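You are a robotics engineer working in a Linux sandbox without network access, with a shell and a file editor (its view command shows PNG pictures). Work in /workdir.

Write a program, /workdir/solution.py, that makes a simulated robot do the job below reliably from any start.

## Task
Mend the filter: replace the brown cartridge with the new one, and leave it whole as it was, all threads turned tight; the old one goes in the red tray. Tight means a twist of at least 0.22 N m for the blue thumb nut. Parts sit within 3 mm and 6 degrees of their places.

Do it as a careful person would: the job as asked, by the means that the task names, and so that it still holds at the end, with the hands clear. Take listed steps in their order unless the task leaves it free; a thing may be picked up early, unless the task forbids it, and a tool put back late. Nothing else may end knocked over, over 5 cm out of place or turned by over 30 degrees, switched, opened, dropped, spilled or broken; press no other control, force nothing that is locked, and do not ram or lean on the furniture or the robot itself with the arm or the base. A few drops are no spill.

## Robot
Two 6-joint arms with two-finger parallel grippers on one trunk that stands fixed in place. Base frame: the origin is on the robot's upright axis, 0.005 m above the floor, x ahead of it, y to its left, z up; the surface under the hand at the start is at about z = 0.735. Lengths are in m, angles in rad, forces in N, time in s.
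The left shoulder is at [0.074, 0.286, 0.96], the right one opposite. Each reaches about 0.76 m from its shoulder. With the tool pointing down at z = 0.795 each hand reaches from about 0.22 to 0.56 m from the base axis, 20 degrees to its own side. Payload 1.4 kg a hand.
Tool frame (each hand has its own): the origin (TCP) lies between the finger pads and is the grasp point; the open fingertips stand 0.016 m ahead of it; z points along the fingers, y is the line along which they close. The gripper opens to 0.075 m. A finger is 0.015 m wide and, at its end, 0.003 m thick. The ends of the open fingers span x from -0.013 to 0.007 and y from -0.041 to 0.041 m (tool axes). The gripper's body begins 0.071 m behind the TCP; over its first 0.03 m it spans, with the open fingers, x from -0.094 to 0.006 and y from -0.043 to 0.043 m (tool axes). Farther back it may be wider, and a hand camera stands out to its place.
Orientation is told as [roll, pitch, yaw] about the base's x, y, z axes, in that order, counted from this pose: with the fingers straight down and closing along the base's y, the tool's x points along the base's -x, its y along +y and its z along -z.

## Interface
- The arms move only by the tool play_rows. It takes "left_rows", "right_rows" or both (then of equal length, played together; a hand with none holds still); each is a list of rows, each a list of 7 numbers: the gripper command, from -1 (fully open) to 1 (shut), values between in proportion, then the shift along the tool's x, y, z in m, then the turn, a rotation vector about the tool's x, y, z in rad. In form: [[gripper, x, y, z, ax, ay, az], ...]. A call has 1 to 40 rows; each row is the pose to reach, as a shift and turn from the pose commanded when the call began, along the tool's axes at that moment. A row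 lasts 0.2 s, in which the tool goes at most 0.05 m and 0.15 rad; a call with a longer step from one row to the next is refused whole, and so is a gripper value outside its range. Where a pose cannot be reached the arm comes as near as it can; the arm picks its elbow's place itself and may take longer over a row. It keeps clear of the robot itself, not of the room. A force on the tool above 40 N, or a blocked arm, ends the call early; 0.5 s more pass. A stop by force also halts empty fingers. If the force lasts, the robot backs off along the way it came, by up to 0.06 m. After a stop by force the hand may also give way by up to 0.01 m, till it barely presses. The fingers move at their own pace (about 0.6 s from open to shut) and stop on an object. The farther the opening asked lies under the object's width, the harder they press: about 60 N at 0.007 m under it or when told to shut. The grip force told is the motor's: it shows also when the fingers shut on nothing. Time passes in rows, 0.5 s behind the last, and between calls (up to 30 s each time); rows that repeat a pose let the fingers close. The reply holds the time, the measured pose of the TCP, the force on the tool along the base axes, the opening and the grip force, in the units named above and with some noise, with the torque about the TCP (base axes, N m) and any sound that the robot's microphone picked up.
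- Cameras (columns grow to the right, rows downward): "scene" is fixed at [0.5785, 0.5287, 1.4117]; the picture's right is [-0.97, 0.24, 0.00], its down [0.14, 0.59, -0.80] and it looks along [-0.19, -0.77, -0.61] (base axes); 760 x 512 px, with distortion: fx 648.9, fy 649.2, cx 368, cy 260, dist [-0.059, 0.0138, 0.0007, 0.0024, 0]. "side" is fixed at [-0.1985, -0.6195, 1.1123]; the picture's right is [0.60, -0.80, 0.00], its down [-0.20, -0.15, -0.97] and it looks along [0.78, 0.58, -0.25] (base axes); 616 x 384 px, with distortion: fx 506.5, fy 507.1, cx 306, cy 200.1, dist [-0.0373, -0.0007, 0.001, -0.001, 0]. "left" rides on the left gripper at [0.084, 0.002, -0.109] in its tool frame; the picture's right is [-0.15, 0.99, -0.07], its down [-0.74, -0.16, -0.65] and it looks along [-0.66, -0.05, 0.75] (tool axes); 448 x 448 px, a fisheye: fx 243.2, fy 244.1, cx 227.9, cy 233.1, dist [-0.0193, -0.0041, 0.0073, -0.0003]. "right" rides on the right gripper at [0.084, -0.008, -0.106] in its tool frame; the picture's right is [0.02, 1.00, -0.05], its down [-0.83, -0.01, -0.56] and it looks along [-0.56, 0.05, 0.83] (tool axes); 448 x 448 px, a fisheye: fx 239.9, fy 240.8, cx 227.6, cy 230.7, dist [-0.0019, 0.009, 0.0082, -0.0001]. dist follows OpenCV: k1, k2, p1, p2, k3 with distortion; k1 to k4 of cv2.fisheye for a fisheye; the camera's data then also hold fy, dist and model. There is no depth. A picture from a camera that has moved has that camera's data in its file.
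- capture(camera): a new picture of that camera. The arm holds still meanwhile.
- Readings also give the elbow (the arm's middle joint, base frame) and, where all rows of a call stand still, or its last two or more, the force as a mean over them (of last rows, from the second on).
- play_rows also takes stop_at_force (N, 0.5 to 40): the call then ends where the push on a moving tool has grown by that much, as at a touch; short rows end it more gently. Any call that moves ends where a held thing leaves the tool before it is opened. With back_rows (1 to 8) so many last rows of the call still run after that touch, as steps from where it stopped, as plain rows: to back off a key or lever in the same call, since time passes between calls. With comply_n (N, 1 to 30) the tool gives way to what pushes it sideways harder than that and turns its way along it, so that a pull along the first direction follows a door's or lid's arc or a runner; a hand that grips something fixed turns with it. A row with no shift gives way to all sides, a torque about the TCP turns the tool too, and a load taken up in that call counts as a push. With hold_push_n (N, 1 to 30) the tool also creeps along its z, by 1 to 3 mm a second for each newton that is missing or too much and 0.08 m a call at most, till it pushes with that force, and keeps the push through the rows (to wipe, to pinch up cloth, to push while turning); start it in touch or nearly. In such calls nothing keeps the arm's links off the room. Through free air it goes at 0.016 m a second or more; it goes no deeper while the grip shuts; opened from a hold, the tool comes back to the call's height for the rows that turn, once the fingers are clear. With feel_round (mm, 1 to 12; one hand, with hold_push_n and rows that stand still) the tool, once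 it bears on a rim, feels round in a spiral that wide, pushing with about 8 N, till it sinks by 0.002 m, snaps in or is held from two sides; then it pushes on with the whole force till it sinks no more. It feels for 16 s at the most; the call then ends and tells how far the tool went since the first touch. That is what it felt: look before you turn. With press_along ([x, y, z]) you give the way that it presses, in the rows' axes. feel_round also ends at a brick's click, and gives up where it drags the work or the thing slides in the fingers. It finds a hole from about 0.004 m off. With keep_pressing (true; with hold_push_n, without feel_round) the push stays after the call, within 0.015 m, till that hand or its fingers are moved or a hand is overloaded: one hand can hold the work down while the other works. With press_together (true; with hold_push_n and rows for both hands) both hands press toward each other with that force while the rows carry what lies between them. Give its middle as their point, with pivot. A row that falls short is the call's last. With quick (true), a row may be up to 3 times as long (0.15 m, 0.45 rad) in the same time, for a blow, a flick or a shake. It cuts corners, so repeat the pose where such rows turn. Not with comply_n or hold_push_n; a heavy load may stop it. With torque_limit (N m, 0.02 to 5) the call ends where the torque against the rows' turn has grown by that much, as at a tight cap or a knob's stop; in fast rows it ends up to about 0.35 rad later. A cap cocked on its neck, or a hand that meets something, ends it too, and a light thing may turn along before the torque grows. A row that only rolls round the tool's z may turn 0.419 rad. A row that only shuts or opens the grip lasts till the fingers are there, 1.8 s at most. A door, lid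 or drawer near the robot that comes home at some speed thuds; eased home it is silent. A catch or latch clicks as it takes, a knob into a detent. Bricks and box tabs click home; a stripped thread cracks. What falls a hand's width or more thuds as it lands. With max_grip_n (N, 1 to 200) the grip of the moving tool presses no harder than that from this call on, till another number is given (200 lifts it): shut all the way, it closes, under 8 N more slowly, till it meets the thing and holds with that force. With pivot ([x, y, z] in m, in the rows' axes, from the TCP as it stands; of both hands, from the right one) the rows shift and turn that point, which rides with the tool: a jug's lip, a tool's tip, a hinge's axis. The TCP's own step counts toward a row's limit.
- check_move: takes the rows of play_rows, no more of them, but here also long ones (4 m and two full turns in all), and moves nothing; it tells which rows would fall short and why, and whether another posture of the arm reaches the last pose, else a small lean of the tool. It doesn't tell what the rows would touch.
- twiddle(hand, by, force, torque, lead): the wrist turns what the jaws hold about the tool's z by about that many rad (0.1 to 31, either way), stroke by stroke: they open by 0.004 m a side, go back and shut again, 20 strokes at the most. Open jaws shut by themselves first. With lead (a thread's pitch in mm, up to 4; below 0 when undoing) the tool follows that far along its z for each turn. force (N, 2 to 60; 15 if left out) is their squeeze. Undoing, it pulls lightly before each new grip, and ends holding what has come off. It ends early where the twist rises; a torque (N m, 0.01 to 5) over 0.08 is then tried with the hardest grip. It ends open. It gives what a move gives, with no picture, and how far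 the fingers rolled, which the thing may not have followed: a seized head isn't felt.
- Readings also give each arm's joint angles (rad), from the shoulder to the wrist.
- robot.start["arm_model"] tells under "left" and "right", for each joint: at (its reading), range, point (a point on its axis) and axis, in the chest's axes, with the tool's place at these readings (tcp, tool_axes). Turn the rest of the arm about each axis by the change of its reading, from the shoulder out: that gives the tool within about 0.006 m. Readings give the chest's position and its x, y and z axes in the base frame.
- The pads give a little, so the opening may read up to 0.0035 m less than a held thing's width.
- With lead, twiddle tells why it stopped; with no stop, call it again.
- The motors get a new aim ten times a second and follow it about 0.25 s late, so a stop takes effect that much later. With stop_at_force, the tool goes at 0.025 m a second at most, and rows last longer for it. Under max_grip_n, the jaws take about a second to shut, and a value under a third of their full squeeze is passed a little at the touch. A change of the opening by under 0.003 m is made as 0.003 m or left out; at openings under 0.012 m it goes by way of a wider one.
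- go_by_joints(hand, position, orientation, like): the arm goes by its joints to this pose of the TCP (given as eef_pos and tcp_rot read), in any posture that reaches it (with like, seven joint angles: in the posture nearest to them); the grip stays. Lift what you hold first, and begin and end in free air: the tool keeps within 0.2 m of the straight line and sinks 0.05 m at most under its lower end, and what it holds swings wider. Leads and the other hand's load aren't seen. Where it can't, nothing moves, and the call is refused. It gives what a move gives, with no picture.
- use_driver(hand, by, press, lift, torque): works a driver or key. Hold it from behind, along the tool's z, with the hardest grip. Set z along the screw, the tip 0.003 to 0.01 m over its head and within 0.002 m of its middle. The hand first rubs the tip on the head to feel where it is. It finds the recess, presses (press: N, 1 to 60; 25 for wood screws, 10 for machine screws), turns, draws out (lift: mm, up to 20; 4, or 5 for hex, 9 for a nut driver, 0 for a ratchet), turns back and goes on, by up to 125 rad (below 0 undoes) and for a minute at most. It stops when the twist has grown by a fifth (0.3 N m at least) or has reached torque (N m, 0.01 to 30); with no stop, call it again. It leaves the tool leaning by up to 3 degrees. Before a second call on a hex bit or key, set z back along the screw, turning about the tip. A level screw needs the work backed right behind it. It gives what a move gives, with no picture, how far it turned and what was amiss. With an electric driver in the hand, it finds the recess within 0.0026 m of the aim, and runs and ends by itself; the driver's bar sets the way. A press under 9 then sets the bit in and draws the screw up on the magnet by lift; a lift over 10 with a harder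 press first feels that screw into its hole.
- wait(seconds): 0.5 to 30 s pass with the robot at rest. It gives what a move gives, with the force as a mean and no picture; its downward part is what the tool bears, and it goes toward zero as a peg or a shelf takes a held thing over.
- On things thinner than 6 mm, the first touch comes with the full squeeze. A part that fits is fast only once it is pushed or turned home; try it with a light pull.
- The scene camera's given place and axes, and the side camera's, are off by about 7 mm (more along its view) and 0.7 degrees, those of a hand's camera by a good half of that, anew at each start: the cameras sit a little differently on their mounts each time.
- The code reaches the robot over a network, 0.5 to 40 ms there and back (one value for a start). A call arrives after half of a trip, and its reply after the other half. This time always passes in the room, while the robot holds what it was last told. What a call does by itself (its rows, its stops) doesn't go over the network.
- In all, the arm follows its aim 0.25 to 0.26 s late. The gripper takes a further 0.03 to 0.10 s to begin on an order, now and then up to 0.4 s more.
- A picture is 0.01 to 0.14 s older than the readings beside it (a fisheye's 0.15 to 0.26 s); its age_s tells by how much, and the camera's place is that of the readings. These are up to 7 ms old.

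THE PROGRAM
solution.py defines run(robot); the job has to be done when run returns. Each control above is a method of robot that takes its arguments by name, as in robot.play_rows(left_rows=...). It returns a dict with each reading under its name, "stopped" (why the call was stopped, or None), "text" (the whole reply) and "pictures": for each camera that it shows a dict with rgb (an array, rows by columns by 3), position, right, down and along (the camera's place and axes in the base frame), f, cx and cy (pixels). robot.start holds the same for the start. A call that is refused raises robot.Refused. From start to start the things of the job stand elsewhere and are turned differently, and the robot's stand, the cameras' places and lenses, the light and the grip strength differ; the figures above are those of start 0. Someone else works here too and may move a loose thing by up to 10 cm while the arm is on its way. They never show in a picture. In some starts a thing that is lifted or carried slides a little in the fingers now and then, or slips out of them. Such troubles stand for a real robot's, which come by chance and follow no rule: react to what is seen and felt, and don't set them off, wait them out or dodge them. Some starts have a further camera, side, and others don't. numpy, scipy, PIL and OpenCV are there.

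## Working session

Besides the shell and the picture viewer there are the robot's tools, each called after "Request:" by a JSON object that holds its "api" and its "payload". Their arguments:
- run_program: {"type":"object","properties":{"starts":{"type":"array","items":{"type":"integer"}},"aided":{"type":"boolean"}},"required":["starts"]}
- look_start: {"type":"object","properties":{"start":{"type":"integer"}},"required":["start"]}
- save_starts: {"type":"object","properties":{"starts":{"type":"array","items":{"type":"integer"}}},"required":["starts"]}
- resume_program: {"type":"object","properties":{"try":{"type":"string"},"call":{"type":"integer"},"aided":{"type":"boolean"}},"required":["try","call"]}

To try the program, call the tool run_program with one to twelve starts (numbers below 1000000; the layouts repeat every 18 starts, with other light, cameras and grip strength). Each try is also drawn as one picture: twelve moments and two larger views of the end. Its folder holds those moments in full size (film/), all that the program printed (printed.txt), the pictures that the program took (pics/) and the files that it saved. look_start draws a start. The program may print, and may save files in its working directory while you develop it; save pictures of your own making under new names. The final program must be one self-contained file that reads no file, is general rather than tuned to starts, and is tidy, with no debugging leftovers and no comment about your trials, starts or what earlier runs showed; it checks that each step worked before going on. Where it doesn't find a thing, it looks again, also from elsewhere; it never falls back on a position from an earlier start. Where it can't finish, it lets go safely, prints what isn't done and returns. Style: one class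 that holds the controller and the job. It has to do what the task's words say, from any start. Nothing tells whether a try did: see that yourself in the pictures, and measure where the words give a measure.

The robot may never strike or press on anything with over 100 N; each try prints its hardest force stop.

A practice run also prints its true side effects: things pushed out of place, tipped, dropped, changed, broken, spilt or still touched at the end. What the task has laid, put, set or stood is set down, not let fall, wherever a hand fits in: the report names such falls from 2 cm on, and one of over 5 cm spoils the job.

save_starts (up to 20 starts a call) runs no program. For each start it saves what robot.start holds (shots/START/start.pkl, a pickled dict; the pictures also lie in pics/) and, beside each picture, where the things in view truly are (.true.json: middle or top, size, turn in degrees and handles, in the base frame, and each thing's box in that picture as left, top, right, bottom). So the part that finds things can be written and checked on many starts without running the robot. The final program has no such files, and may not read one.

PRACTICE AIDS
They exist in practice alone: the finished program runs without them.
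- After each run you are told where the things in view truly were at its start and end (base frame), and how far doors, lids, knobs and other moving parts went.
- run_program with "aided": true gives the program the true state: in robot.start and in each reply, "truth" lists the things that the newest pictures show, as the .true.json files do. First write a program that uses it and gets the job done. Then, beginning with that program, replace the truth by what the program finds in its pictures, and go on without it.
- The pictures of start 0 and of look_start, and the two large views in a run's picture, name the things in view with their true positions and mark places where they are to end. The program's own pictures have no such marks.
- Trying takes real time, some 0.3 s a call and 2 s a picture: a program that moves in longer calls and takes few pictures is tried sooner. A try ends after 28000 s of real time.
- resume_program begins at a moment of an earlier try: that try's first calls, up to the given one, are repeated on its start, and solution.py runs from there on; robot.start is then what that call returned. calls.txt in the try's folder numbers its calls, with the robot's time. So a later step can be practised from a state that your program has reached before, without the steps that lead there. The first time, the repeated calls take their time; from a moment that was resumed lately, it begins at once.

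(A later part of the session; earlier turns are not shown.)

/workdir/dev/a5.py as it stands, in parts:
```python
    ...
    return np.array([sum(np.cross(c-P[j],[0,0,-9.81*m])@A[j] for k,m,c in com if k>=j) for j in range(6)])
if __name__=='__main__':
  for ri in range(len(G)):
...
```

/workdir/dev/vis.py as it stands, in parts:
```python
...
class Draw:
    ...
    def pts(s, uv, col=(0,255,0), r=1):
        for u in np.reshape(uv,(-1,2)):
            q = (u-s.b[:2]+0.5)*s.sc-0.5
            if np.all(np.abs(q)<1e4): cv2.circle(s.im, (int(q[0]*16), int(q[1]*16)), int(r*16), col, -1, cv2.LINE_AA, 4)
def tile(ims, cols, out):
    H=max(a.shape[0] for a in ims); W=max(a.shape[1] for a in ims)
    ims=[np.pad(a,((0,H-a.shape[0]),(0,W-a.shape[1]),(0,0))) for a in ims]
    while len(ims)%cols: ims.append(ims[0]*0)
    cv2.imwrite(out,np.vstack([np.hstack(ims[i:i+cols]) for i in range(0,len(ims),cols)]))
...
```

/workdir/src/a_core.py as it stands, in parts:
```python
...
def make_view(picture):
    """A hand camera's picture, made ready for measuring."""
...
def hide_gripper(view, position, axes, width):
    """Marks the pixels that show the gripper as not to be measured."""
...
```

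```bash
cd /workdir && sed -n 520,660p src/b_job.py; cat dev/tail.py dev/build.sh dev/ed.py dev/v2.py dev/vis.py dev/mont.py
```

```text
            raise RuntimeError("the nut is out of reach")
        return max(choices)[1:]

    def tool_yaw(self):
        ahead = self.facing(self.arm.position)
        return ahead + wrap(bearing(self.arm.axes[:, 1]) - np.pi / 2 - ahead)

    def twist(self, angle, rise=0.0, pace=0.3, press=0.0, **options):
        """Turns the hand about the nut's upright axis; tells whether it was stopped."""
        arm = self.arm
        hub = arm.position + arm.axes @ GRIPS["nut"].point
        if self.held:
            hub = self.held_foot()
        shares = np.linspace(0, 1, int(abs(angle) / pace) + 2)[1:]
        poses = [(hub + spin(share * angle * UP) @ (arm.position - hub) + (share * rise - press) * UP,
                  spin(share * angle * UP) @ arm.axes) for share in shares]
        return self.play(poses + [None], touching=bool(self.held), quick=pace > 0.12, **options)

    def grip_nut(self, yaw, lean):
        """Grips the nut on the rod, with the hand near this yaw."""
        for attempt in range(4):
            foot = self.places["filter"] + THREAD_TOP * UP
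            if attempt == 0 and norm(self.arm.position - foot) < 0.04:
                self.twist(yaw - self.tool_yaw(), pace=0.36)
                heights = (0.0,)
            else:
                self.arm.jaws = 1 - 2 * (GRIPS["nut"].width + 0.018) / OPEN
                self.travel(*self.grip_pose("nut", foot + 0.04 * UP, yaw, lean))
                heights = (0.022, 0.008, 0.0)
            if self.close_on("nut", yaw, lean, heights):
                return
        raise RuntimeError("the nut could not be gripped")

    def nut_is_free(self):
        """Tries the held nut with a light pull."""
        position, axes = self.arm.position, self.arm.axes
        pull = 0.004 + 0.013 * norm((position - SHOULDER[self.arm.side])[:2])
        self.play([(position + share * pull * UP, axes) for share in (0.3, 0.7, 1.0)], touching=True)
        return self.arm.position[2] - position[2] > 0.004

    def unscrew(self):
        lean, low, high = self.stroke_range()
        start = low + np.pi / 6
        for _ in range(50):
            self.grip_nut(start, lean)
            angle = high - self.tool_yaw()
            self.twist(angle, PITCH * angle / (2 * np.pi))
            if self.nut_is_free():
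                return
            start = low + (self.tool_yaw() - low) % (np.pi / 3)
            self.let_go()
        raise RuntimeError("the nut does not come off")

    def screw_on(self):
        lean, low, high = self.stroke_range()
        for _ in range(4):
            self.thread_on(high, THREAD_TOP)
            self.twist(low - self.tool_yaw(), pace=0.2, press=0.003, torque_limit=0.15)
            if not self.nut_is_free():
                break
        else:
            raise RuntimeError("the nut does not take the thread")
        self.stack.append("nut")
        drags = [0.05]
        for _ in range(50):
            start = high - (high - self.tool_yaw()) % (np.pi / 3)
            self.let_go()
            self.grip_nut(start, lean)
            angle = low - self.tool_yaw()
            if not self.twist(angle, PITCH * angle / (2 * np.pi), pace=0.2, torque_limit=0.1):
                drags.append(self.arm.twist)
            elif self.tighten(low, np.median(drags)):
                self.let_go()
                return
        raise RuntimeError("the nut does not get tight")

    def tighten(self, low, drag):
        """Turns the nut on in small steps; tells whether it came to bear a firm twist beyond the wrist's drag."""
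        twists = []
        while self.tool_yaw() > low and len(twists) < 40:
            self.twist(-0.04 - 0.06 * max(twists + [0.0]), pace=0.1)
            twists.append(self.arm.twist - drag)
            firm = len(twists) >= 3 and np.mean(twists[-3:]) > FIRM
            base_turns_along = len(twists) >= 7 and np.mean(twists[-7:-4]) > TIGHT + 0.03 < np.mean(twists[-4:])
            if firm or base_turns_along:
                return True
        return False

    # The job

    def shift(self, name, put, goal=None):
        self.take(name, goal)
        put()

    def throw_out(self):
        name = "old cartridge"
        foot = self.places["filter"] + SEAT[name] * UP
        direct = self.best_grip(name, foot, self.places["tray"])[0] < self.best_grip(name, foot)[0] + 1.2
        self.shift(name, self.discard, self.places["tray"] if direct else None)
        if norm((self.places[name] - self.places["tray"])[:2]) > 0.06:
            first, places = self.arm, dict(self.places)
            self.stand_by()
            self.arm = next(arm for arm in self.arms.values() if arm is not first)
            self.calibrate(name)
            offset = self.places[name] - places[name]
            self.places = {other: place + offset for other, place in places.items()}
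            self.shift(name, self.discard, self.places["tray"])
            self.stand_by()
            self.arm, self.places = first, {other: place - offset for other, place in self.places.items()}

    def steps(self):
        yield "find the things", self.survey
        for name in ("nut", "washer", "flask", "plate"):
            yield f"take off the {name}", lambda name=name: self.shift(name, self.park)
        yield "put the old cartridge in the tray", self.throw_out
        for name in ("new cartridge", "plate", "flask", "washer", "nut"):
            yield f"fit the {name}", lambda name=name: self.shift(name, self.mount, self.places["filter"] + SEAT[name] * UP)

    def run(self):
        steps = list(self.steps())
        try:
            while steps:
                steps[0][1]()
                del steps[0]
            print("The filter is mended and the old cartridge is in the tray.")
        except (RuntimeError, Slipped, self.robot.Refused) as trouble:
            print(f"Stopped because {trouble!r}. Not done: " + "; ".join(label for label, _ in steps) + ".")
            return
        self.stand_by()


def run(robot):
    FilterJob(robot).run()


# ---- development logging
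import pickle as _pk, functools as _ft, time as _tm, traceback as _tb
_F=open('dbg.txt','w'); _S=SimpleNamespace(n=0,t=0,depth=0,truth={},looks=[],job=None,rep=None,states={},t0=_tm.time())
_NM={'brown cartridge':'old cartridge','new cartridge':'new cartridge','orange pressure plate':'plate','clear flask':'flask','black sealing washer':'washer','blue thumb nut':'nut','white filter base':'filter','red tray':'tray'}
def _f(x):
    if isinstance(x,np.ndarray): return '['+' '.join('%.1f'%(v*1000) for v in x)+']' if x.ndim==1 and len(x)<8 else 'M'
    if isinstance(x,(float,np.floating)): return '%.3f'%x
    if isinstance(x,tuple): return '('+' '.join(map(_f,x))+')'
    if isinstance(x,SimpleNamespace): return ' '.join(k[0]+'='+_f(getattr(x,k)) for k in('position','quality','score','rise') if hasattr(x,k))+(' tilt'+_f(np.degrees(x.axes[:2,2])/1000) if hasattr(x,'quality') else '')
    if callable(x) or isinstance(x,list): return '.'
    return str(x)
def note(*a): print('%d %.0f'%(_S.n,_S.t),' '*_S.depth+' '.join(map(_f,a)),file=_F,flush=True)
def _tr(n):
    t=_S.truth.get(n); return '' if not t else '<%s %s z%s y%s t%s>'%(n,t['centre'][:2],t['foot_top_z'],t['yaw'],t['tilt'])
class _Robot:
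    def __init__(s,r): s.r=r; s.start=r.start; s.Refused=r.Refused; s.got(r.start)
    def got(s,rep):
        for t in rep.get('truth') or []: _S.truth[_NM.get(t['name'],t['name'])]=t
        if 'left_eef_pos' in rep: _S.rep=rep; _S.t=rep['time_s']
    def __getattr__(s,name):
        def f(**kw):
            rep=getattr(s.r,name)(**kw); _S.n+=1; s.got(rep)
            if name=='capture': _S.pic=dict(rep['pictures'][kw['camera']]); _S.pic['rgb']=cv2.imencode('.png',_S.pic['rgb'])[1]
            if rep.get('stopped'): note('STOPPED',rep['stopped'])
            for k in rep:
                if 'sound' in k or 'hear' in k: note('SOUND',k,str(rep[k]))
            return rep
        return f
_QUIET={'read','margin','within_reach','facing','shape_of','fit_upright','posts','grip_pose','best_yaw','held_lean','held_foot','carry_pose','tool_yaw','steps','look_from','settle','move','travel','locate','held_pose'}
def _wrap(name,fn):
    @_ft.wraps(fn)
    def g(self,*a,**k):
        arm=self.arm
        if name=='play':
            try: r=fn(self,*a,**k)
            finally:
                p=a[0][-1]; note('.play',len(a[0]),arm.position,*(['miss',arm.position-p[0],np.degrees(rotvec(arm.axes@p[1].T))/1000] if p is not None else []),'w',arm.width*1000,'F',str(_S.rep[arm.side+'_force']),'Mz',arm.twist)
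            return r
        if name=='look':
            r=fn(self); h=self.held
            _S.looks.append(dict(n=_S.n,pic=_S.pic,eye=r.eye,axes=r.axes,tool=(arm.position,arm.axes,arm.width),truth=dict(_S.truth),stack=list(self.stack),held=h and dict(vars(h)),places=dict(self.places),fits=[]))
            r.rec=_S.looks[-1]; return r
        if name in('spot','sight','watch','over_rod'):
            r=fn(self,*a,**k); h=self.held
            if name=='watch': note('watch',h.name,h.position,'lean',np.degrees(self.held_lean()),_tr(h.name))
            elif name=='over_rod': note('over_rod',a[0],'err',arm.position-r[0],'foot',self.held_foot()-self.places['filter'])
            else: n=a[1] if name=='spot' else a[0]; note(name,n,r,_tr(n))
            return r
        note('>',name,*a,*k.values()); _S.depth+=1
        if _S.depth<=3 and name!='run': _S.states.setdefault(_S.n,_pk.dumps({k:v for k,v in vars(self).items() if k!='robot'}))
        try: r=fn(self,*a,**k)
        except BaseException as e: note('!',name,repr(e)); raise
        finally: _S.depth-=1
        if r is not None and name!='calibrate': note('<',name,r)
        if name=='calibrate': note('bias',np.degrees(arm.bias)/1000,'cam',arm.camera[0])
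        if name=='survey': note('SURVEY',arm.side,'spout',np.degrees(self.spout),*[x for n,p in self.places.items() for x in(n,p,_tr(n))]); _pk.dump(self.table,open('table.pkl','wb'))
        return r
    return g
for _n,_fn in list(vars(FilterJob).items()):
    if callable(_fn) and not _n.startswith('_') and _n not in _QUIET: setattr(FilterJob,_n,_wrap(_n,_fn))
_align=align
def align(view,shape,*a,**k):
    r=_align(view,shape,*a,**k)
    if hasattr(view,'rec'): view.rec['fits'].append((next((n for n in SHAPES if SHAPES[n] is shape),'filter'),dict(vars(r))))
    return r
def _main(job): job.run()
def run(robot):
    job=FilterJob(_Robot(robot))
    try: _main(job)
    except Exception: note(_tb.format_exc()); print('CRASH',_tb.format_exc()[-300:])
    finally: note('END real',_tm.time()-_S.t0); _pk.dump(_S.looks,open('looks.pkl','wb')); _pk.dump(_S.states,open('states.pkl','wb'))
#!/bin/bash
cd /workdir; cat src/a_core.py src/b_job.py > solution.py
if [ "$1" != clean ]; then cat dev/tail.py "$@" >> solution.py; fi
python3 -c "import ast;ast.parse(open('solution.py').read())"
import re
class Ed:
    def __init__(s,f): s.f='/workdir/src/'+f; s.s=open(s.f).read()
    def r(s,a,b):
        assert s.s.count(a)==1,(s.s.count(a),a); s.s=s.s.replace(a,b); s.save()
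    def fn(s,name,new):
        m=re.search(r'^( *)def '+name+r'\(.*?(?=\n+\1(def |# )|\n\n\n|\n*\Z)',s.s,re.S|re.M); assert m,name
        s.s=s.s[:m.start()]+new.strip('\n')+s.s[m.end():]; s.save()
    def save(s): open(s.f,'w').write(s.s)
C=Ed('a_core.py'); J=Ed('b_job.py')
import sys,pickle,glob,time; sys.path[:0]=['/workdir/dev','/workdir/src']
from vis import Draw,tile,tool
from a_core import *
from scipy.optimize import least_squares
np.set_printoptions(precision=4, suppress=True, linewidth=170)
def pics(path,h=None):
    last=None
    for name,kw,rep in pickle.load(open(path+'/log.pkl','rb')):
        if 'left_eef_pos' in rep: last=rep
        for c,p in rep.get('pictures',{}).items():
            if c==h or (h is None and c in('left','right')): yield c,p,last,{t['name']:t for t in rep.get('truth') or []}
def crop(v,fit,half=60,sc=3):
    m=np.clip(fit.pixels.mean(0).astype(int),half,448-half); d=Draw(v.rgb.clip(0,255).astype(np.uint8),(m[0]-half,m[1]-half,m[0]+half,m[1]+half),sc)
    d.pts(fit.pixels[fit.matched]); d.pts(fit.pixels[~fit.matched],(0,0,255)); cv2.putText(d.im,'%.2f'%fit.quality,(3,15),0,0.5,(255,0,255),1); return d.im
def mount(path,h):
    r=[]
    for _,p,rep,_ in pics(path,h):
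        if rep[h+'_gripper_width']>0.07:
            v=make_view(p); P,R=tool(rep,h); f=align(v,rep[h+'_gripper_width'],P,R,np.diag([0.005**2]*3+[0.006**2]*3),(14,10,6,4,2,2)); r.append((f.quality,(v.eye-f.position)@f.axes,f.axes.T@v.axes))
            if len(r)>8: break
    return max(r,key=lambda x:x[0])[1:]
def mview(p,rep,h,m):
    v=make_view(p); P,R=tool(rep,h); v.eye=P+R@m[0]; v.axes=R@m[1]; hide_gripper(v,P,R,rep[h+'_gripper_width']); return v
def sp(a,b,c): return np.diag(np.r_[a*np.ones(3),b,b,c]**2)
NM={'brown cartridge':'old cartridge','new cartridge':'new cartridge','orange pressure plate':'plate','clear flask':'flask','black sealing washer':'washer','blue thumb nut':'nut'}
import sys; sys.path.insert(0,'/workdir/dev')
from base import *
from scipy.ndimage import map_coordinates
from scipy.optimize import least_squares
class Cam:
    def __init__(s, p):
        s.d = p; s.rgb = p['rgb']; s.p = np.array(p['position'], float)
        u,_,vt = np.linalg.svd(np.array([p['right'], p['down'], p['along']], float).T); s.R = u@vt
        s.f = np.array([p['f'], p.get('fy', p['f'])]); s.c = np.array([p['cx'], p['cy']]); s.k = np.array(p['dist']); s.fish = p['model']=='fisheye'
    def pc(s, X):
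        X = np.asarray(X, float); k = s.k
        if s.fish:
            r = np.hypot(X[...,0], X[...,1])+1e-12; t = np.arctan2(r, X[...,2]); t2 = t*t
            g = t*(1+t2*(k[0]+t2*(k[1]+t2*(k[2]+t2*k[3]))))/r
            return X[...,:2]*g[...,None]*s.f+s.c
        x = X[...,0]/X[...,2]; y = X[...,1]/X[...,2]; r2 = x*x+y*y
        g = 1+r2*(k[0]+r2*(k[1]+r2*k[4]))
        return np.stack([x*g+2*k[2]*x*y+k[3]*(r2+2*x*x), y*g+k[2]*(r2+2*y*y)+2*k[3]*x*y], -1)*s.f+s.c
    def pr(s, X): return s.pc((np.asarray(X)-s.p)@s.R)
    def rayc(s, uv):
        uv = np.asarray(uv, float)
        if s.fish:
            m = (uv-s.c)/s.f; td = np.linalg.norm(m, axis=-1)+1e-12; t = td.copy(); k = s.k
            for _ in range(8): t2=t*t; t = td/(1+t2*(k[0]+t2*(k[1]+t2*(k[2]+t2*k[3]))))
            return np.concatenate([m*(np.sin(t)/td)[...,None], np.cos(t)[...,None]], -1)
        K = np.array([[s.f[0],0,s.c[0]],[0,s.f[1],s.c[1]],[0,0,1]])
        m = cv2.undistortPoints(uv.reshape(-1,1,2), K, s.k).reshape(uv.shape)
        d = np.concatenate([m, np.ones_like(m[...,:1])], -1); return d/np.linalg.norm(d,axis=-1,keepdims=True)
    def ray(s, uv): return s.rayc(uv)@s.R.T
def circ(c, r, n=90):
    a = np.linspace(0, 2*np.pi, n, endpoint=False)
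    return np.asarray(c)+r*np.stack([np.cos(a), np.sin(a), 0*a], -1)
class Draw:
    def __init__(s, rgb, box, sc):
        s.b = box; s.sc = sc
        s.im = cv2.resize(np.ascontiguousarray(rgb[box[1]:box[3], box[0]:box[2], ::-1]), None, fx=sc, fy=sc, interpolation=cv2.INTER_CUBIC)
    def pts(s, uv, col=(0,255,0), r=1):
        for u in np.reshape(uv,(-1,2)):
            q = (u-s.b[:2]+0.5)*s.sc-0.5
            if np.all(np.abs(q)<1e4): cv2.circle(s.im, (int(q[0]*16), int(q[1]*16)), int(r*16), col, -1, cv2.LINE_AA, 4)
def tile(ims, cols, out):
    H=max(a.shape[0] for a in ims); W=max(a.shape[1] for a in ims)
    ims=[np.pad(a,((0,H-a.shape[0]),(0,W-a.shape[1]),(0,0))) for a in ims]
    while len(ims)%cols: ims.append(ims[0]*0)
    cv2.imwrite(out,np.vstack([np.hstack(ims[i:i+cols]) for i in range(0,len(ims),cols)]))
def shots(path, cam=None):
    out=[]; last=None
    for name,kw,rep in pickle.load(open(path+'/log.pkl','rb')):
        if 'left_eef_pos' in rep: last=rep
        for c,p in rep.get('pictures',{}).items():
            if cam in (None,c): out.append((Cam(p), last, rep.get('truth')))
    return out
def tool(rep,h): return np.array(rep[h+'_eef_pos']), Rot.from_euler('xyz', rep[h+'_tcp_rot']).as_matrix() @ DOWN
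import sys, cv2, numpy as np, os
# mont.py out cols scale crop(x0,y0,x1,y1 or -) files...
out, cols, sc, crop = sys.argv[1], int(sys.argv[2]), float(sys.argv[3]), sys.argv[4]
ims=[]
for f in sys.argv[5:]:
    a=cv2.imread(f)
    if crop!='-':
        x0,y0,x1,y1=map(int,crop.split(',')); a=a[y0:y1,x0:x1]
    a=cv2.resize(a,None,fx=sc,fy=sc,interpolation=cv2.INTER_CUBIC if sc>1 else cv2.INTER_AREA)
    cv2.putText(a,os.path.basename(f)[:-4],(3,14),0,0.5,(0,255,255),1)
    ims.append(a)
H=max(a.shape[0] for a in ims); W=max(a.shape[1] for a in ims)
ims=[np.pad(a,((0,H-a.shape[0]),(0,W-a.shape[1]),(0,0))) for a in ims]
while len(ims)%cols: ims.append(ims[0]*0)
cv2.imwrite(out,np.vstack([np.hstack(ims[i:i+cols]) for i in range(0,len(ims),cols)]))
```

```bash
cd /workdir && ls runs | tail -20; ls runs/013_start0; grep -v '\.play' runs/013_start0/dbg.txt | tail -60 | cut -c1-220
```

```text
008_start5
008_start7
009_start0
009_start2
009_start4
009_start5
010_start1
011_start14
011_start2
011_start3
011_start9
012_start2
012_start3
012_start9
013_start0
013_start1
013_start14
013_start2
013_start5
013_start8
calls.txt
dbg.txt
film
film.png
looks.pkl
pics
printed.txt
solution.py
states.pkl
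table.pkl
361 409     spot new cartridge p=[638.6 -29.2 721.6] q=0.996 s=0.715 tilt[-0.6 0.1] <new cartridge [0.63, -0.037] z[0.735, 0.82] y57.0 t0>
361 409     sight new cartridge p=[638.6 -29.2 721.6] q=0.996 s=0.715 tilt[-0.6 0.1] <new cartridge [0.63, -0.037] z[0.735, 0.82] y57.0 t0>
363 410     spot new cartridge p=[637.6 -28.9 721.7] q=0.996 s=0.968 tilt[-0.5 0.1] <new cartridge [0.63, -0.037] z[0.735, 0.82] y57.0 t0>
363 410     sight new cartridge p=[637.6 -28.9 721.7] q=0.996 s=0.968 tilt[-0.5 0.1] <new cartridge [0.63, -0.037] z[0.735, 0.82] y57.0 t0>
365 412     spot new cartridge p=[637.2 -29.3 722.4] q=0.764 s=0.473 tilt[-0.7 -0.3] <new cartridge [0.63, -0.037] z[0.735, 0.82] y57.0 t0>
365 412     sight new cartridge p=[637.2 -29.3 722.4] q=0.764 s=0.473 tilt[-0.7 -0.3] <new cartridge [0.63, -0.037] z[0.735, 0.82] y57.0 t0>
367 413     spot new cartridge None <new cartridge [0.63, -0.037] z[0.735, 0.82] y57.0 t0>
367 413     spot new cartridge None <new cartridge [0.63, -0.037] z[0.735, 0.82] y57.0 t0>
370 419     spot new cartridge p=[645.9 -29.1 718.9] q=1.000 s=1.000 tilt[-0.2 0.2] <new cartridge [0.63, -0.037] z[0.735, 0.82] y57.0 t0>
370 419     sight new cartridge p=[645.9 -29.1 718.9] q=1.000 s=1.000 tilt[-0.2 0.2] <new cartridge [0.63, -0.037] z[0.735, 0.82] y57.0 t0>
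370 419    < close_on False
370 419    > best_grip new cartridge [645.9 -29.1 718.9] [465.7 -13.6 747.4]
370 419    < best_grip (1.054 0.957 0.785)
372 424    > close_on new cartridge 0.957 0.785 (0.022 0.008 0.000)
373 424     spot new cartridge p=[640.1 -31.5 721.7] q=0.992 s=0.861 tilt[-0.6 -0.1] <new cartridge [0.63, -0.037] z[0.735, 0.82] y57.0 t0>
373 424     sight new cartridge p=[640.1 -31.5 721.7] q=0.992 s=0.861 tilt[-0.6 -0.1] <new cartridge [0.63, -0.037] z[0.735, 0.82] y57.0 t0>
375 426     spot new cartridge p=[638.7 -30.4 721.9] q=0.959 s=0.900 tilt[-0.4 0.2] <new cartridge [0.63, -0.037] z[0.735, 0.82] y57.0 t0>
375 426     sight new cartridge p=[638.7 -30.4 721.9] q=0.959 s=0.900 tilt[-0.4 0.2] <new cartridge [0.63, -0.037] z[0.735, 0.82] y57.0 t0>
377 427     spot new cartridge p=[637.5 -29.3 722.3] q=0.853 s=0.698 tilt[-0.7 -0.4] <new cartridge [0.63, -0.037] z[0.735, 0.82] y57.0 t0>
377 427     sight new cartridge p=[637.5 -29.3 722.3] q=0.853 s=0.698 tilt[-0.7 -0.4] <new cartridge [0.63, -0.037] z[0.735, 0.82] y57.0 t0>
379 428     spot new cartridge None <new cartridge [0.63, -0.037] z[0.735, 0.82] y57.0 t0>
379 428     spot new cartridge None <new cartridge [0.63, -0.037] z[0.735, 0.82] y57.0 t0>
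382 434     spot new cartridge p=[645.5 -29.5 719.3] q=1.000 s=1.000 tilt[-0.2 0.1] <new cartridge [0.63, -0.037] z[0.735, 0.82] y57.0 t0>
382 434     sight new cartridge p=[645.5 -29.5 719.3] q=1.000 s=1.000 tilt[-0.2 0.1] <new cartridge [0.63, -0.037] z[0.735, 0.82] y57.0 t0>
382 434    < close_on False
382 434    > best_grip new cartridge [645.5 -29.5 719.3] [465.7 -13.6 747.4]
382 434    < best_grip (1.002 0.956 0.785)
384 439    > close_on new cartridge 0.956 0.785 (0.022 0.008 0.000)
385 439     spot new cartridge p=[639.5 -29.2 721.1] q=0.949 s=0.915 tilt[-0.5 0.0] <new cartridge [0.63, -0.037] z[0.735, 0.82] y57.0 t0>
385 439     sight new cartridge p=[639.5 -29.2 721.1] q=0.949 s=0.915 tilt[-0.5 0.0] <new cartridge [0.63, -0.037] z[0.735, 0.82] y57.0 t0>
387 440     spot new cartridge p=[637.5 -28.8 722.7] q=0.833 s=0.511 tilt[-0.7 -0.1] <new cartridge [0.63, -0.037] z[0.735, 0.82] y57.0 t0>
387 440     sight new cartridge p=[637.5 -28.8 722.7] q=0.833 s=0.511 tilt[-0.7 -0.1] <new cartridge [0.63, -0.037] z[0.735, 0.82] y57.0 t0>
389 442     spot new cartridge p=[637.4 -28.6 722.8] q=0.772 s=0.550 tilt[-0.9 -0.3] <new cartridge [0.63, -0.037] z[0.735, 0.82] y57.0 t0>
389 442     sight new cartridge p=[637.4 -28.6 722.8] q=0.772 s=0.550 tilt[-0.9 -0.3] <new cartridge [0.63, -0.037] z[0.735, 0.82] y57.0 t0>
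391 443     spot new cartridge None <new cartridge [0.63, -0.037] z[0.735, 0.82] y57.0 t0>
391 443     spot new cartridge None <new cartridge [0.63, -0.037] z[0.735, 0.82] y57.0 t0>
394 448     spot new cartridge p=[645.9 -29.6 718.6] q=1.000 s=1.000 tilt[-0.2 0.2] <new cartridge [0.63, -0.037] z[0.735, 0.82] y57.0 t0>
394 448     sight new cartridge p=[645.9 -29.6 718.6] q=1.000 s=1.000 tilt[-0.2 0.2] <new cartridge [0.63, -0.037] z[0.735, 0.82] y57.0 t0>
394 448    < close_on False
394 448    > best_grip new cartridge [645.9 -29.6 718.6] [465.7 -13.6 747.4]
394 448    < best_grip (1.023 0.956 0.785)
396 454    > close_on new cartridge 0.956 0.785 (0.022 0.008 0.000)
397 454     spot new cartridge p=[639.5 -29.6 721.4] q=0.961 s=0.831 tilt[-0.5 -0.0] <new cartridge [0.63, -0.037] z[0.735, 0.82] y57.0 t0>
397 454     sight new cartridge p=[639.5 -29.6 721.4] q=0.961 s=0.831 tilt[-0.5 -0.0] <new cartridge [0.63, -0.037] z[0.735, 0.82] y57.0 t0>
399 456     spot new cartridge p=[637.6 -28.7 722.6] q=0.830 s=0.505 tilt[-0.8 0.1] <new cartridge [0.63, -0.037] z[0.735, 0.82] y57.0 t0>
399 456     sight new cartridge p=[637.6 -28.7 722.6] q=0.830 s=0.505 tilt[-0.8 0.1] <new cartridge [0.63, -0.037] z[0.735, 0.82] y57.0 t0>
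401 457     spot new cartridge p=[637.3 -28.8 723.3] q=0.765 s=0.634 tilt[-0.7 -0.4] <new cartridge [0.63, -0.037] z[0.735, 0.82] y57.0 t0>
401 457     sight new cartridge p=[637.3 -28.8 723.3] q=0.765 s=0.634 tilt[-0.7 -0.4] <new cartridge [0.63, -0.037] z[0.735, 0.82] y57.0 t0>
403 458     spot new cartridge p=[636.9 -29.1 722.3] q=0.792 s=0.395 tilt[-0.8 -0.4] <new cartridge [0.63, -0.037] z[0.735, 0.82] y57.0 t0>
403 458     sight new cartridge p=[636.9 -29.1 722.3] q=0.792 s=0.395 tilt[-0.8 -0.4] <new cartridge [0.63, -0.037] z[0.735, 0.82] y57.0 t0>
405 460     spot new cartridge p=[637.6 -30.7 722.3] q=0.743 s=0.463 tilt[-0.7 -0.2] <new cartridge [0.63, -0.037] z[0.735, 0.82] y57.0 t0>
405 460     sight new cartridge p=[637.6 -30.7 722.3] q=0.743 s=0.463 tilt[-0.7 -0.2] <new cartridge [0.63, -0.037] z[0.735, 0.82] y57.0 t0>
407 461     spot new cartridge None <new cartridge [0.63, -0.037] z[0.735, 0.82] y57.0 t0>
407 461     spot new cartridge None <new cartridge [0.63, -0.037] z[0.735, 0.82] y57.0 t0>
410 466     spot new cartridge p=[644.3 -29.2 719.0] q=1.000 s=1.000 tilt[-0.1 0.1] <new cartridge [0.63, -0.037] z[0.735, 0.82] y57.0 t0>
410 466     sight new cartridge p=[644.3 -29.2 719.0] q=1.000 s=1.000 tilt[-0.1 0.1] <new cartridge [0.63, -0.037] z[0.735, 0.82] y57.0 t0>
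410 466    < close_on False
410 466    ! take RuntimeError('the new cartridge could not be gripped')
410 466   ! shift RuntimeError('the new cartridge could not be gripped')
410 466 END real 685.478
```

```bash
cd /workdir && cat > dev/lk.py <<'E'
# lk.py run cols scale crop|- n1 n2 ... (or a:b)
import sys,pickle; sys.path[:0]=['/workdir/dev','/workdir/src']
from vis import Draw,tile
from a_core import *
def load(run): return pickle.load(open('/workdir/runs/%s/looks.pkl'%run,'rb'))
def view(L):
    p=dict(L['pic']); p['rgb']=cv2.imdecode(p['rgb'],1); v=make_view(p); v.eye,v.axes=L['eye'],L['axes']; v.raw=p['rgb']; hide_gripper(v,*L['tool']); return v
def draw(L,box,sc,fits=True):
    d=Draw(cv2.imdecode(L['pic']['rgb'],1),box,sc); best={}
    for n,f in L['fits']:
        if 'pixels' in f and f['quality']>=best.get(n,{'quality':-1})['quality']: best[n]=f
    for n,f in best.items() if fits else ():
        d.pts(f['pixels'][f['matched']],r=0.8); d.pts(f['pixels'][~f['matched']],(0,0,255),r=0.8)
    cv2.putText(d.im,'%d '%L['n']+' '.join('%s %.2f'%(n[:3],f['quality']) for n,f in best.items()),(3,15),0,0.5,(255,0,255),1); return d.im
if __name__=='__main__':
    Ls=load(sys.argv[1]); box=(0,0,448,448) if sys.argv[4]=='-' else tuple(map(int,sys.argv[4].split(',')))
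    sel=[]
    for a in sys.argv[5:]:
        raw=a.endswith('r'); a=a.rstrip('r')
        lo,hi=(map(int,a.split(':')) if ':' in a else (int(a),int(a))); sel+=[(L,not raw) for L in Ls if lo<=L['n']<=hi]
    tile([draw(L,box,float(sys.argv[3]),f) for L,f in sel],int(sys.argv[2]),'/workdir/pics/o.png')
E
python3 dev/lk.py 013_start0 3 1.2 - 397:407; for s in 1 2; do echo == $s; grep -v '\.play' runs/013_start$s/dbg.txt | grep -n "shift flask\|shift new" ; done
```

```text
== 1
263:197 250  > shift flask .
353:285 359  > shift new cartridge . [366.8 218.6 764.7]
606:491 525  > shift flask . [365.8 218.9 759.8]
== 2
307:230 276  > shift flask .
397:321 386  > shift new cartridge . [436.1 370.2 751.1]
```

View /workdir/pics/o.png

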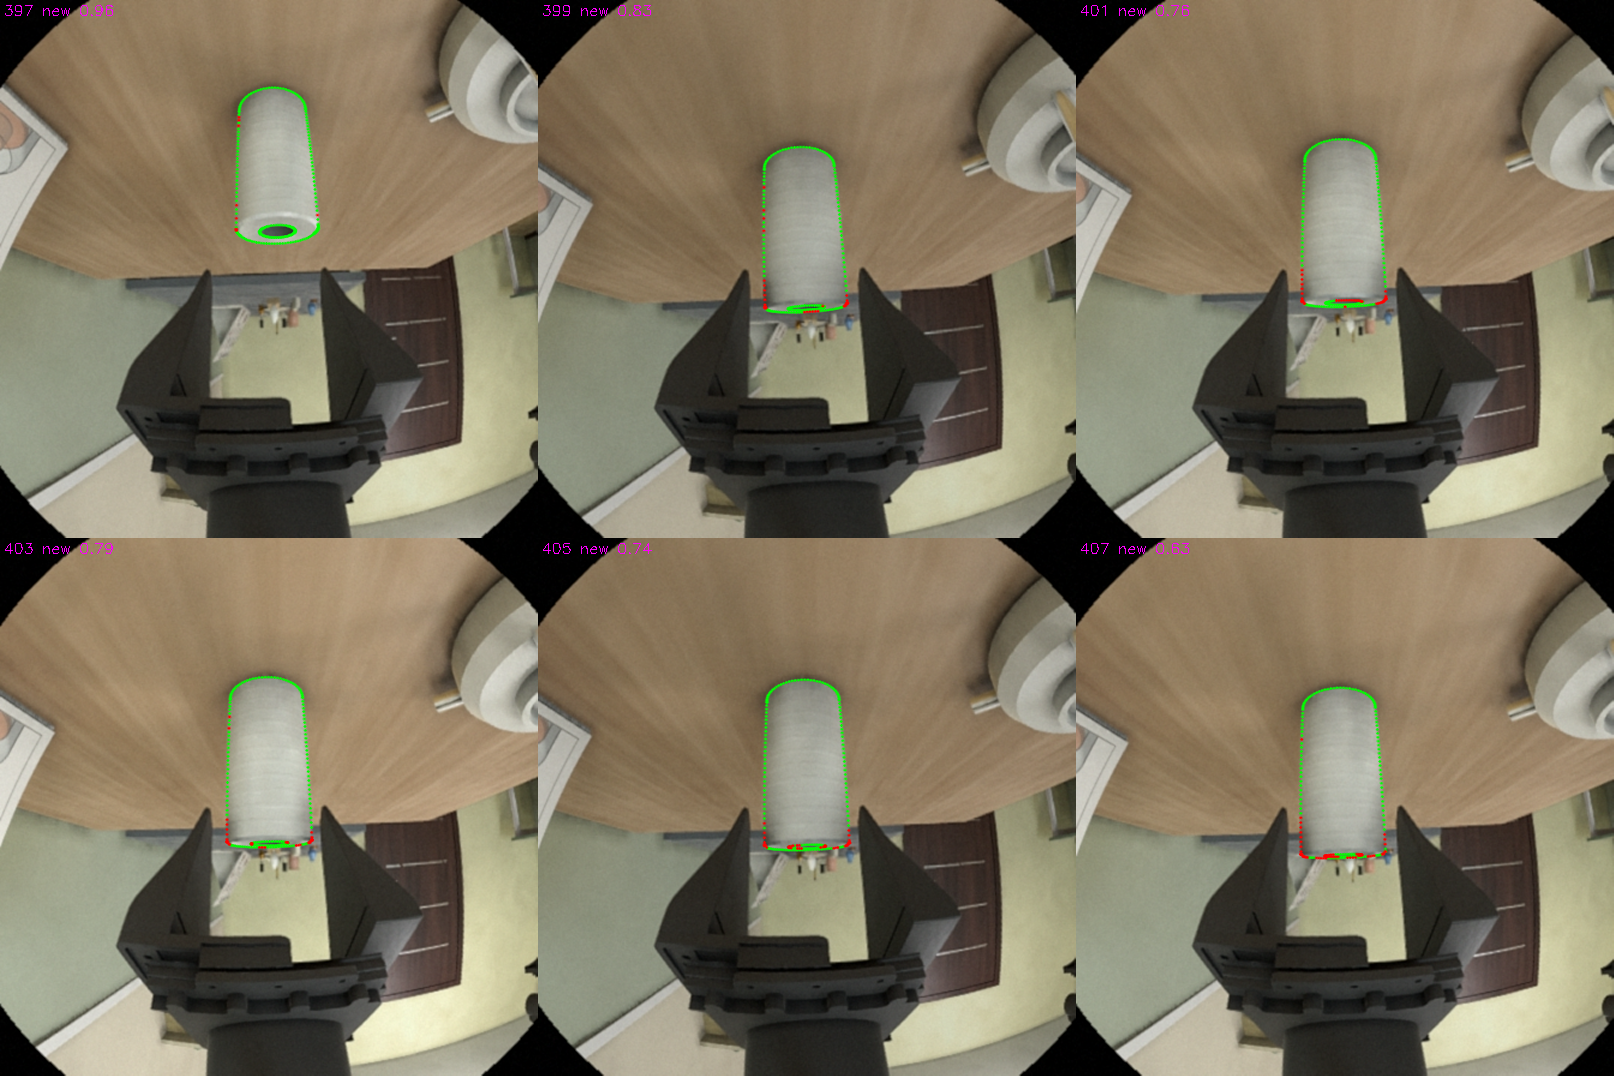

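```bash
cd /workdir && awk '$1>=491 && $1<=545' runs/013_start1/dbg.txt | sed 's/<[a-z ]* \[/<[/; s/  */ /g' | grep -v sight | cut -c1-170; python3 dev/lk.py 013_start1 4 0.9 - 494:530
```

```text
491 525 spot filter p=[365.8 218.9 733.8] q=0.969 s=0.980 tilt[0.2 0.1] <[0.384, 0.216] z[0.738, 0.893] y-77.0 t0>
491 525 > shift flask . [365.8 218.9 759.8]
491 525 > take flask [365.8 218.9 759.8]
491 525 > best_grip flask [457.6 69.8 731.9] [365.8 218.9 759.8]
491 525 < best_grip (0.033 -0.525 0.087)
492 527 .play 4 [361.5 220.3 945.0] w 74.500 F [0.0, -0.3, -1.4] Mz -0.020
493 529 .play 8 [456.0 72.1 950.2] w 74.500 F [-5.3, 3.7, -2.6] Mz -0.020
494 531 .play 7 [455.6 70.4 876.7] w 74.500 F [-0.1, -0.3, 0.9] Mz 0.020
494 531 > close_on flask -0.525 0.087 (0.022 0.008 0.000)
495 531 spot flask None <[0.441, -0.015] z[0.738, 0.846] y-92.0 t0>
495 531 spot flask p=[434.9 -27.0 733.7] q=0.672 s=0.762 tilt[0.3 -0.1] <[0.441, -0.015] z[0.738, 0.846] y-92.0 t0>
495 531 < close_on False
495 531 > best_grip flask [434.9 -27.0 733.7] [365.8 218.9 759.8]
495 531 < best_grip (0.055 -0.717 0.175)
496 533 .play 5 [457.1 69.7 941.2] w 74.500 F [-0.4, 0.0, -0.4] Mz 0.020
497 534 .play 6 [430.7 -25.3 945.2] w 74.500 F [-3.4, 2.4, -1.1] Mz -0.010
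498 536 .play 7 [431.3 -24.6 875.6] w 74.500 F [0.9, -0.2, 1.4] Mz 0.030
498 536 > close_on flask -0.717 0.175 (0.022 0.008 0.000)
499 536 spot flask p=[434.6 -23.0 736.7] q=0.614 s=0.775 tilt[0.0 -0.2] <[0.441, -0.015] z[0.738, 0.846] y-92.0 t0>
500 538 .play 5 [430.9 -19.8 849.6] w 74.500 F [2.2, -2.3, 0.7] Mz 0.020
501 538 spot flask p=[436.0 -23.5 737.5] q=0.705 s=0.761 tilt[-0.2 -0.0] <[0.441, -0.015] z[0.738, 0.846] y-92.0 t0>
502 540 .play 4 [431.9 -19.7 840.2] w 74.500 F [2.7, -2.7, -0.6] Mz 0.030
503 540 spot flask p=[435.8 -23.2 738.2] q=0.704 s=0.747 tilt[-0.6 0.2] <[0.441, -0.015] z[0.738, 0.846] y-92.0 t0>
504 541 .play 4 [431.4 -19.8 834.5] w 74.500 F [-1.4, 0.9, 0.8] Mz -0.040
505 541 spot flask p=[435.6 -23.1 738.0] q=0.692 s=0.744 tilt[-0.7 0.1] <[0.441, -0.015] z[0.738, 0.846] y-92.0 t0>
506 542 .play 4 [433.0 -21.0 835.7] w 74.500 F [-2.1, 0.8, -0.5] Mz 0.030
507 542 spot flask p=[435.3 -22.9 738.3] q=0.650 s=0.743 tilt[-0.9 0.4] <[0.441, -0.015] z[0.738, 0.846] y-92.0 t0>
507 542 > set_jaws 0.000 25
508 544 .play 2 [433.2 -20.2 834.9] w 55.900 F [1.0, 0.3, 4.1] Mz -0.010
508 544 < close_on True
509 546 .play 7 [431.8 -19.2 853.6] w 55.900 F [-1.3, -0.2, -2.0] Mz 0.000
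510 546 watch flask [15.8 -0.9 96.2] lean 10.620 <[0.437, -0.012] z[0.756, 0.865] y-92.0 t1>
510 546 > mount
510 546 > thread_on -0.259 0.026
511 550 .play 13 [431.8 -17.8 1030.2] w 55.900 F [4.1, -3.2, 0.7] Mz 0.000
512 552 .play 10 [366.3 220.0 1029.1] w 55.900 F [2.6, -1.7, 1.1] Mz 0.030
513 554 .play 4 [363.1 220.6 1010.8] w 55.900 F [2.9, -0.7, 0.0] Mz 0.020
514 554 watch flask [16.3 -1.5 98.3] lean 11.090 <[0.367, 0.224] z[0.916, 1.025] y-66.0 t1>
514 554 spot filter p=[367.1 219.6 732.7] q=0.973 s=0.940 tilt[0.1 0.1] <[0.384, 0.216] z[0.738, 0.893] y-77.0 t0>
514 554 over_rod 0.169 err [-1.9 -1.5 9.5] foot [-2.8 -0.9 178.4]
515 555 .play 4 [363.9 223.2 1002.6] w 55.900 F [1.4, -1.6, -0.9] Mz 0.020
516 555 watch flask [16.0 -1.6 98.9] lean 11.257 <[0.368, 0.226] z[0.907, 1.017] y-66.0 t1>
516 555 spot filter p=[367.5 219.5 733.1] q=0.968 s=0.951 tilt[0.1 0.1] <[0.384, 0.216] z[0.738, 0.893] y-77.0 t0>
516 555 over_rod 0.169 err [-0.8 0.8 0.4] foot [-1.1 1.1 169.4]
517 555 watch flask [15.9 -1.6 99.2] lean 11.273 <[0.368, 0.226] z[0.907, 1.017] y-66.0 t1>
517 555 spot filter p=[367.5 219.5 733.1] q=0.968 s=0.957 tilt[0.1 0.1] <[0.384, 0.216] z[0.738, 0.893] y-77.0 t0>
517 555 over_rod 0.125 err [-0.5 0.9 44.1] foot [-0.9 1.2 169.1]
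518 557 .play 7 [364.9 221.6 959.4] w 55.900 F [4.2, -1.0, 0.8] Mz -0.020
519 557 watch flask [15.9 -1.6 99.2] lean 11.273 <[0.37, 0.225] z[0.863, 0.974] y-66.0 t2>
519 557 spot filter p=[366.5 218.7 733.7] q=0.917 s=0.907 tilt[0.1 0.0] <[0.384, 0.216] z[0.738, 0.893] y-77.0 t0>
519 557 over_rod 0.075 err [1.6 0.5 50.3] foot [2.5 0.3 125.3]
520 559 .play 7 [364.8 221.0 910.8] w 55.900 F [-0.6, 0.6, -0.5] Mz -0.010
521 559 watch flask [16.5 -1.1 98.0] lean 11.542 <[0.37, 0.225] z[0.815, 0.926] y-66.0 t2>
521 559 spot filter p=[366.1 218.7 733.9] q=0.922 s=0.958 tilt[-0.0 0.0] <[0.384, 0.216] z[0.738, 0.893] y-77.0 t0>
521 559 over_rod 0.056 err [1.8 0.3 21.6] foot [3.0 0.1 77.6]
522 561 .play 5 [362.2 220.4 887.0] w 55.900 F [-0.1, 0.4, 0.3] Mz 0.030
523 561 watch flask [16.9 -0.9 97.8] lean 11.769 <[0.368, 0.225] z[0.792, 0.902] y-66.0 t2>
523 561 spot filter p=[365.7 217.8 734.5] q=0.897 s=0.909 tilt[-0.1 0.1] <[0.384, 0.216] z[0.738, 0.893] y-77.0 t0>
523 561 over_rod 0.056 err [-0.3 0.7 -2.7] foot [-0.9 0.8 53.3]
524 562 .play 4 [361.8 220.5 887.3] w 55.900 F [-0.3, 0.2, -1.1] Mz -0.010
525 562 watch flask [16.6 -0.5 99.9] lean 14.364 <[0.367, 0.225] z[0.792, 0.902] y-66.0 t1>
525 562 spot filter p=[365.8 217.9 735.0] q=0.911 s=0.916 tilt[-0.1 0.1] <[0.384, 0.216] z[0.738, 0.893] y-77.0 t0>
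525 562 over_rod 0.056 err [4.4 -0.2 -4.6] foot [-0.8 1.1 51.1]
526 564 .play 4 [358.1 219.7 891.1] w 55.900 F [2.3, -0.3, -1.0] Mz 0.010
527 564 watch flask [16.7 -0.6 100.5] lean 15.484 <[0.365, 0.224] z[0.794, 0.907] y-66.0 t4>
527 564 spot filter p=[366.1 217.9 735.2] q=0.926 s=0.926 tilt[-0.2 -0.1] <[0.384, 0.216] z[0.738, 0.893] y-77.0 t0>
527 564 over_rod 0.056 err [2.6 -1.3 -1.4] foot [0.3 -0.9 54.4]
528 565 .play 4 [356.8 220.8 893.0] w 55.900 F [2.3, -0.5, 0.5] Mz 0.000
528 565 > lower [355.6 221.1 892.5] M 0.033
529 566 .play 1 [356.7 220.7 889.9] miss [1.1 -0.4 0.4] [-0.2 -0.5 0.0] w 55.900 F [1.6, -0.2, -0.5] Mz 0.000
530 566 .play 1 [357.0 221.3 888.0] miss [1.4 0.2 1.5] [-0.2 -0.7 0.1] w 55.900 F [-0.9, 0.2, -0.4] Mz 0.030
531 567 .play 1 [356.7 220.0 885.0] miss [1.1 -1.0 1.6] [-0.1 -0.7 -0.1] w 55.900 F [-0.3, 1.2, -0.7] Mz 0.030
532 568 .play 1 [357.0 220.6 884.4] miss [1.4 -0.5 3.9] [-0.1 -0.7 -0.1] w 55.900 F [-1.2, 0.3, 2.0] Mz -0.010
532 568 < lower True
533 568 watch flask [16.8 -0.6 101.0] lean 16.367 <[0.366, 0.224] z[0.786, 0.902] y-66.0 t6>
533 568 spot filter p=[365.8 218.3 735.0] q=0.915 s=0.896 tilt[-0.1 -0.1] <[0.384, 0.216] z[0.738, 0.893] y-77.0 t0>
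533 568 over_rod 0.026 err [2.9 -1.4 21.8] foot [2.6 -1.3 47.7]
534 568 watch flask [16.9 -0.7 101.2] lean 16.746 <[0.366, 0.224] z[0.786, 0.902] y-66.0 t6>
534 568 spot filter p=[365.8 218.3 734.9] q=0.915 s=0.895 tilt[-0.1 -0.1] <[0.384, 0.216] z[0.738, 0.893] y-77.0 t0>
534 568 over_rod 0.053 err [3.6 -1.6 -5.1] foot [2.5 -1.3 47.5]
535 569 .play 4 [355.6 221.6 890.5] w 55.900 F [2.9, -0.1, -0.1] Mz -0.010
536 569 watch flask [16.9 -0.7 101.2] lean 16.746 <[0.365, 0.224] z[0.791, 0.909] y-66.0 t7>
536 569 spot filter p=[366.3 218.6 735.6] q=0.919 s=0.915 tilt[-0.2 -0.1] <[0.384, 0.216] z[0.738, 0.893] y-77.0 t0>
536 569 over_rod 0.053 err [1.8 -0.9 0.4] foot [3.0 -1.3 53.3]
537 571 .play 4 [355.6 222.1 890.2] w 55.900 F [1.0, -0.7, -1.2] Mz 0.000
538 571 watch flask [16.9 -0.7 101.2] lean 16.746 <[0.365, 0.224] z[0.791, 0.909] y-66.0 t7>
538 571 spot filter p=[366.1 219.1 735.3] q=0.919 s=0.924 tilt[-0.1 -0.1] <[0.384, 0.216] z[0.738, 0.893] y-77.0 t0>
538 571 over_rod 0.053 err [1.9 -0.9 0.4] foot [3.0 -1.3 53.3]
539 572 .play 4 [355.4 222.1 890.7] w 55.900 F [-1.8, 0.5, -1.9] Mz -0.060
540 572 watch flask [16.9 -0.7 101.2] lean 16.746 <[0.365, 0.224] z[0.792, 0.909] y-66.0 t7>
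540 572 spot filter p=[366.0 219.1 735.1] q=0.898 s=0.913 tilt[-0.0 -0.1] <[0.384, 0.216] z[0.738, 0.893] y-77.0 t0>
540 572 over_rod 0.053 err [1.8 -0.9 1.2] foot [2.8 -1.2 54.1]
541 574 .play 4 [355.8 222.9 890.8] w 55.900 F [-0.5, -0.5, -1.1] Mz 0.010
541 574 > lower [353.6 223.0 889.5] M 0.030
542 574 .play 1 [355.7 221.9 889.4] miss [2.1 -1.1 2.8] [-0.0 -0.3 -0.1] w 55.900 F [1.7, 0.4, -0.6] Mz 0.030
543 575 .play 1 [356.0 222.8 886.5] miss [2.4 -0.3 3.0] [-0.3 -0.6 -0.0] w 55.900 F [0.7, -0.2, 1.8] Mz 0.040
544 576 .play 1 [356.0 222.2 884.5] miss [2.4 -0.9 4.0] [-0.2 -0.7 -0.1] w 55.900 F [1.3, -0.2, 1.3] Mz -0.020
545 577 .play 1 [356.1 222.3 884.0] miss [2.5 -0.8 6.5] [-0.2 -0.7 -0.1] w 55.900 F [0.3, -0.1, 3.9] Mz -0.040
545 577 < lower True
```

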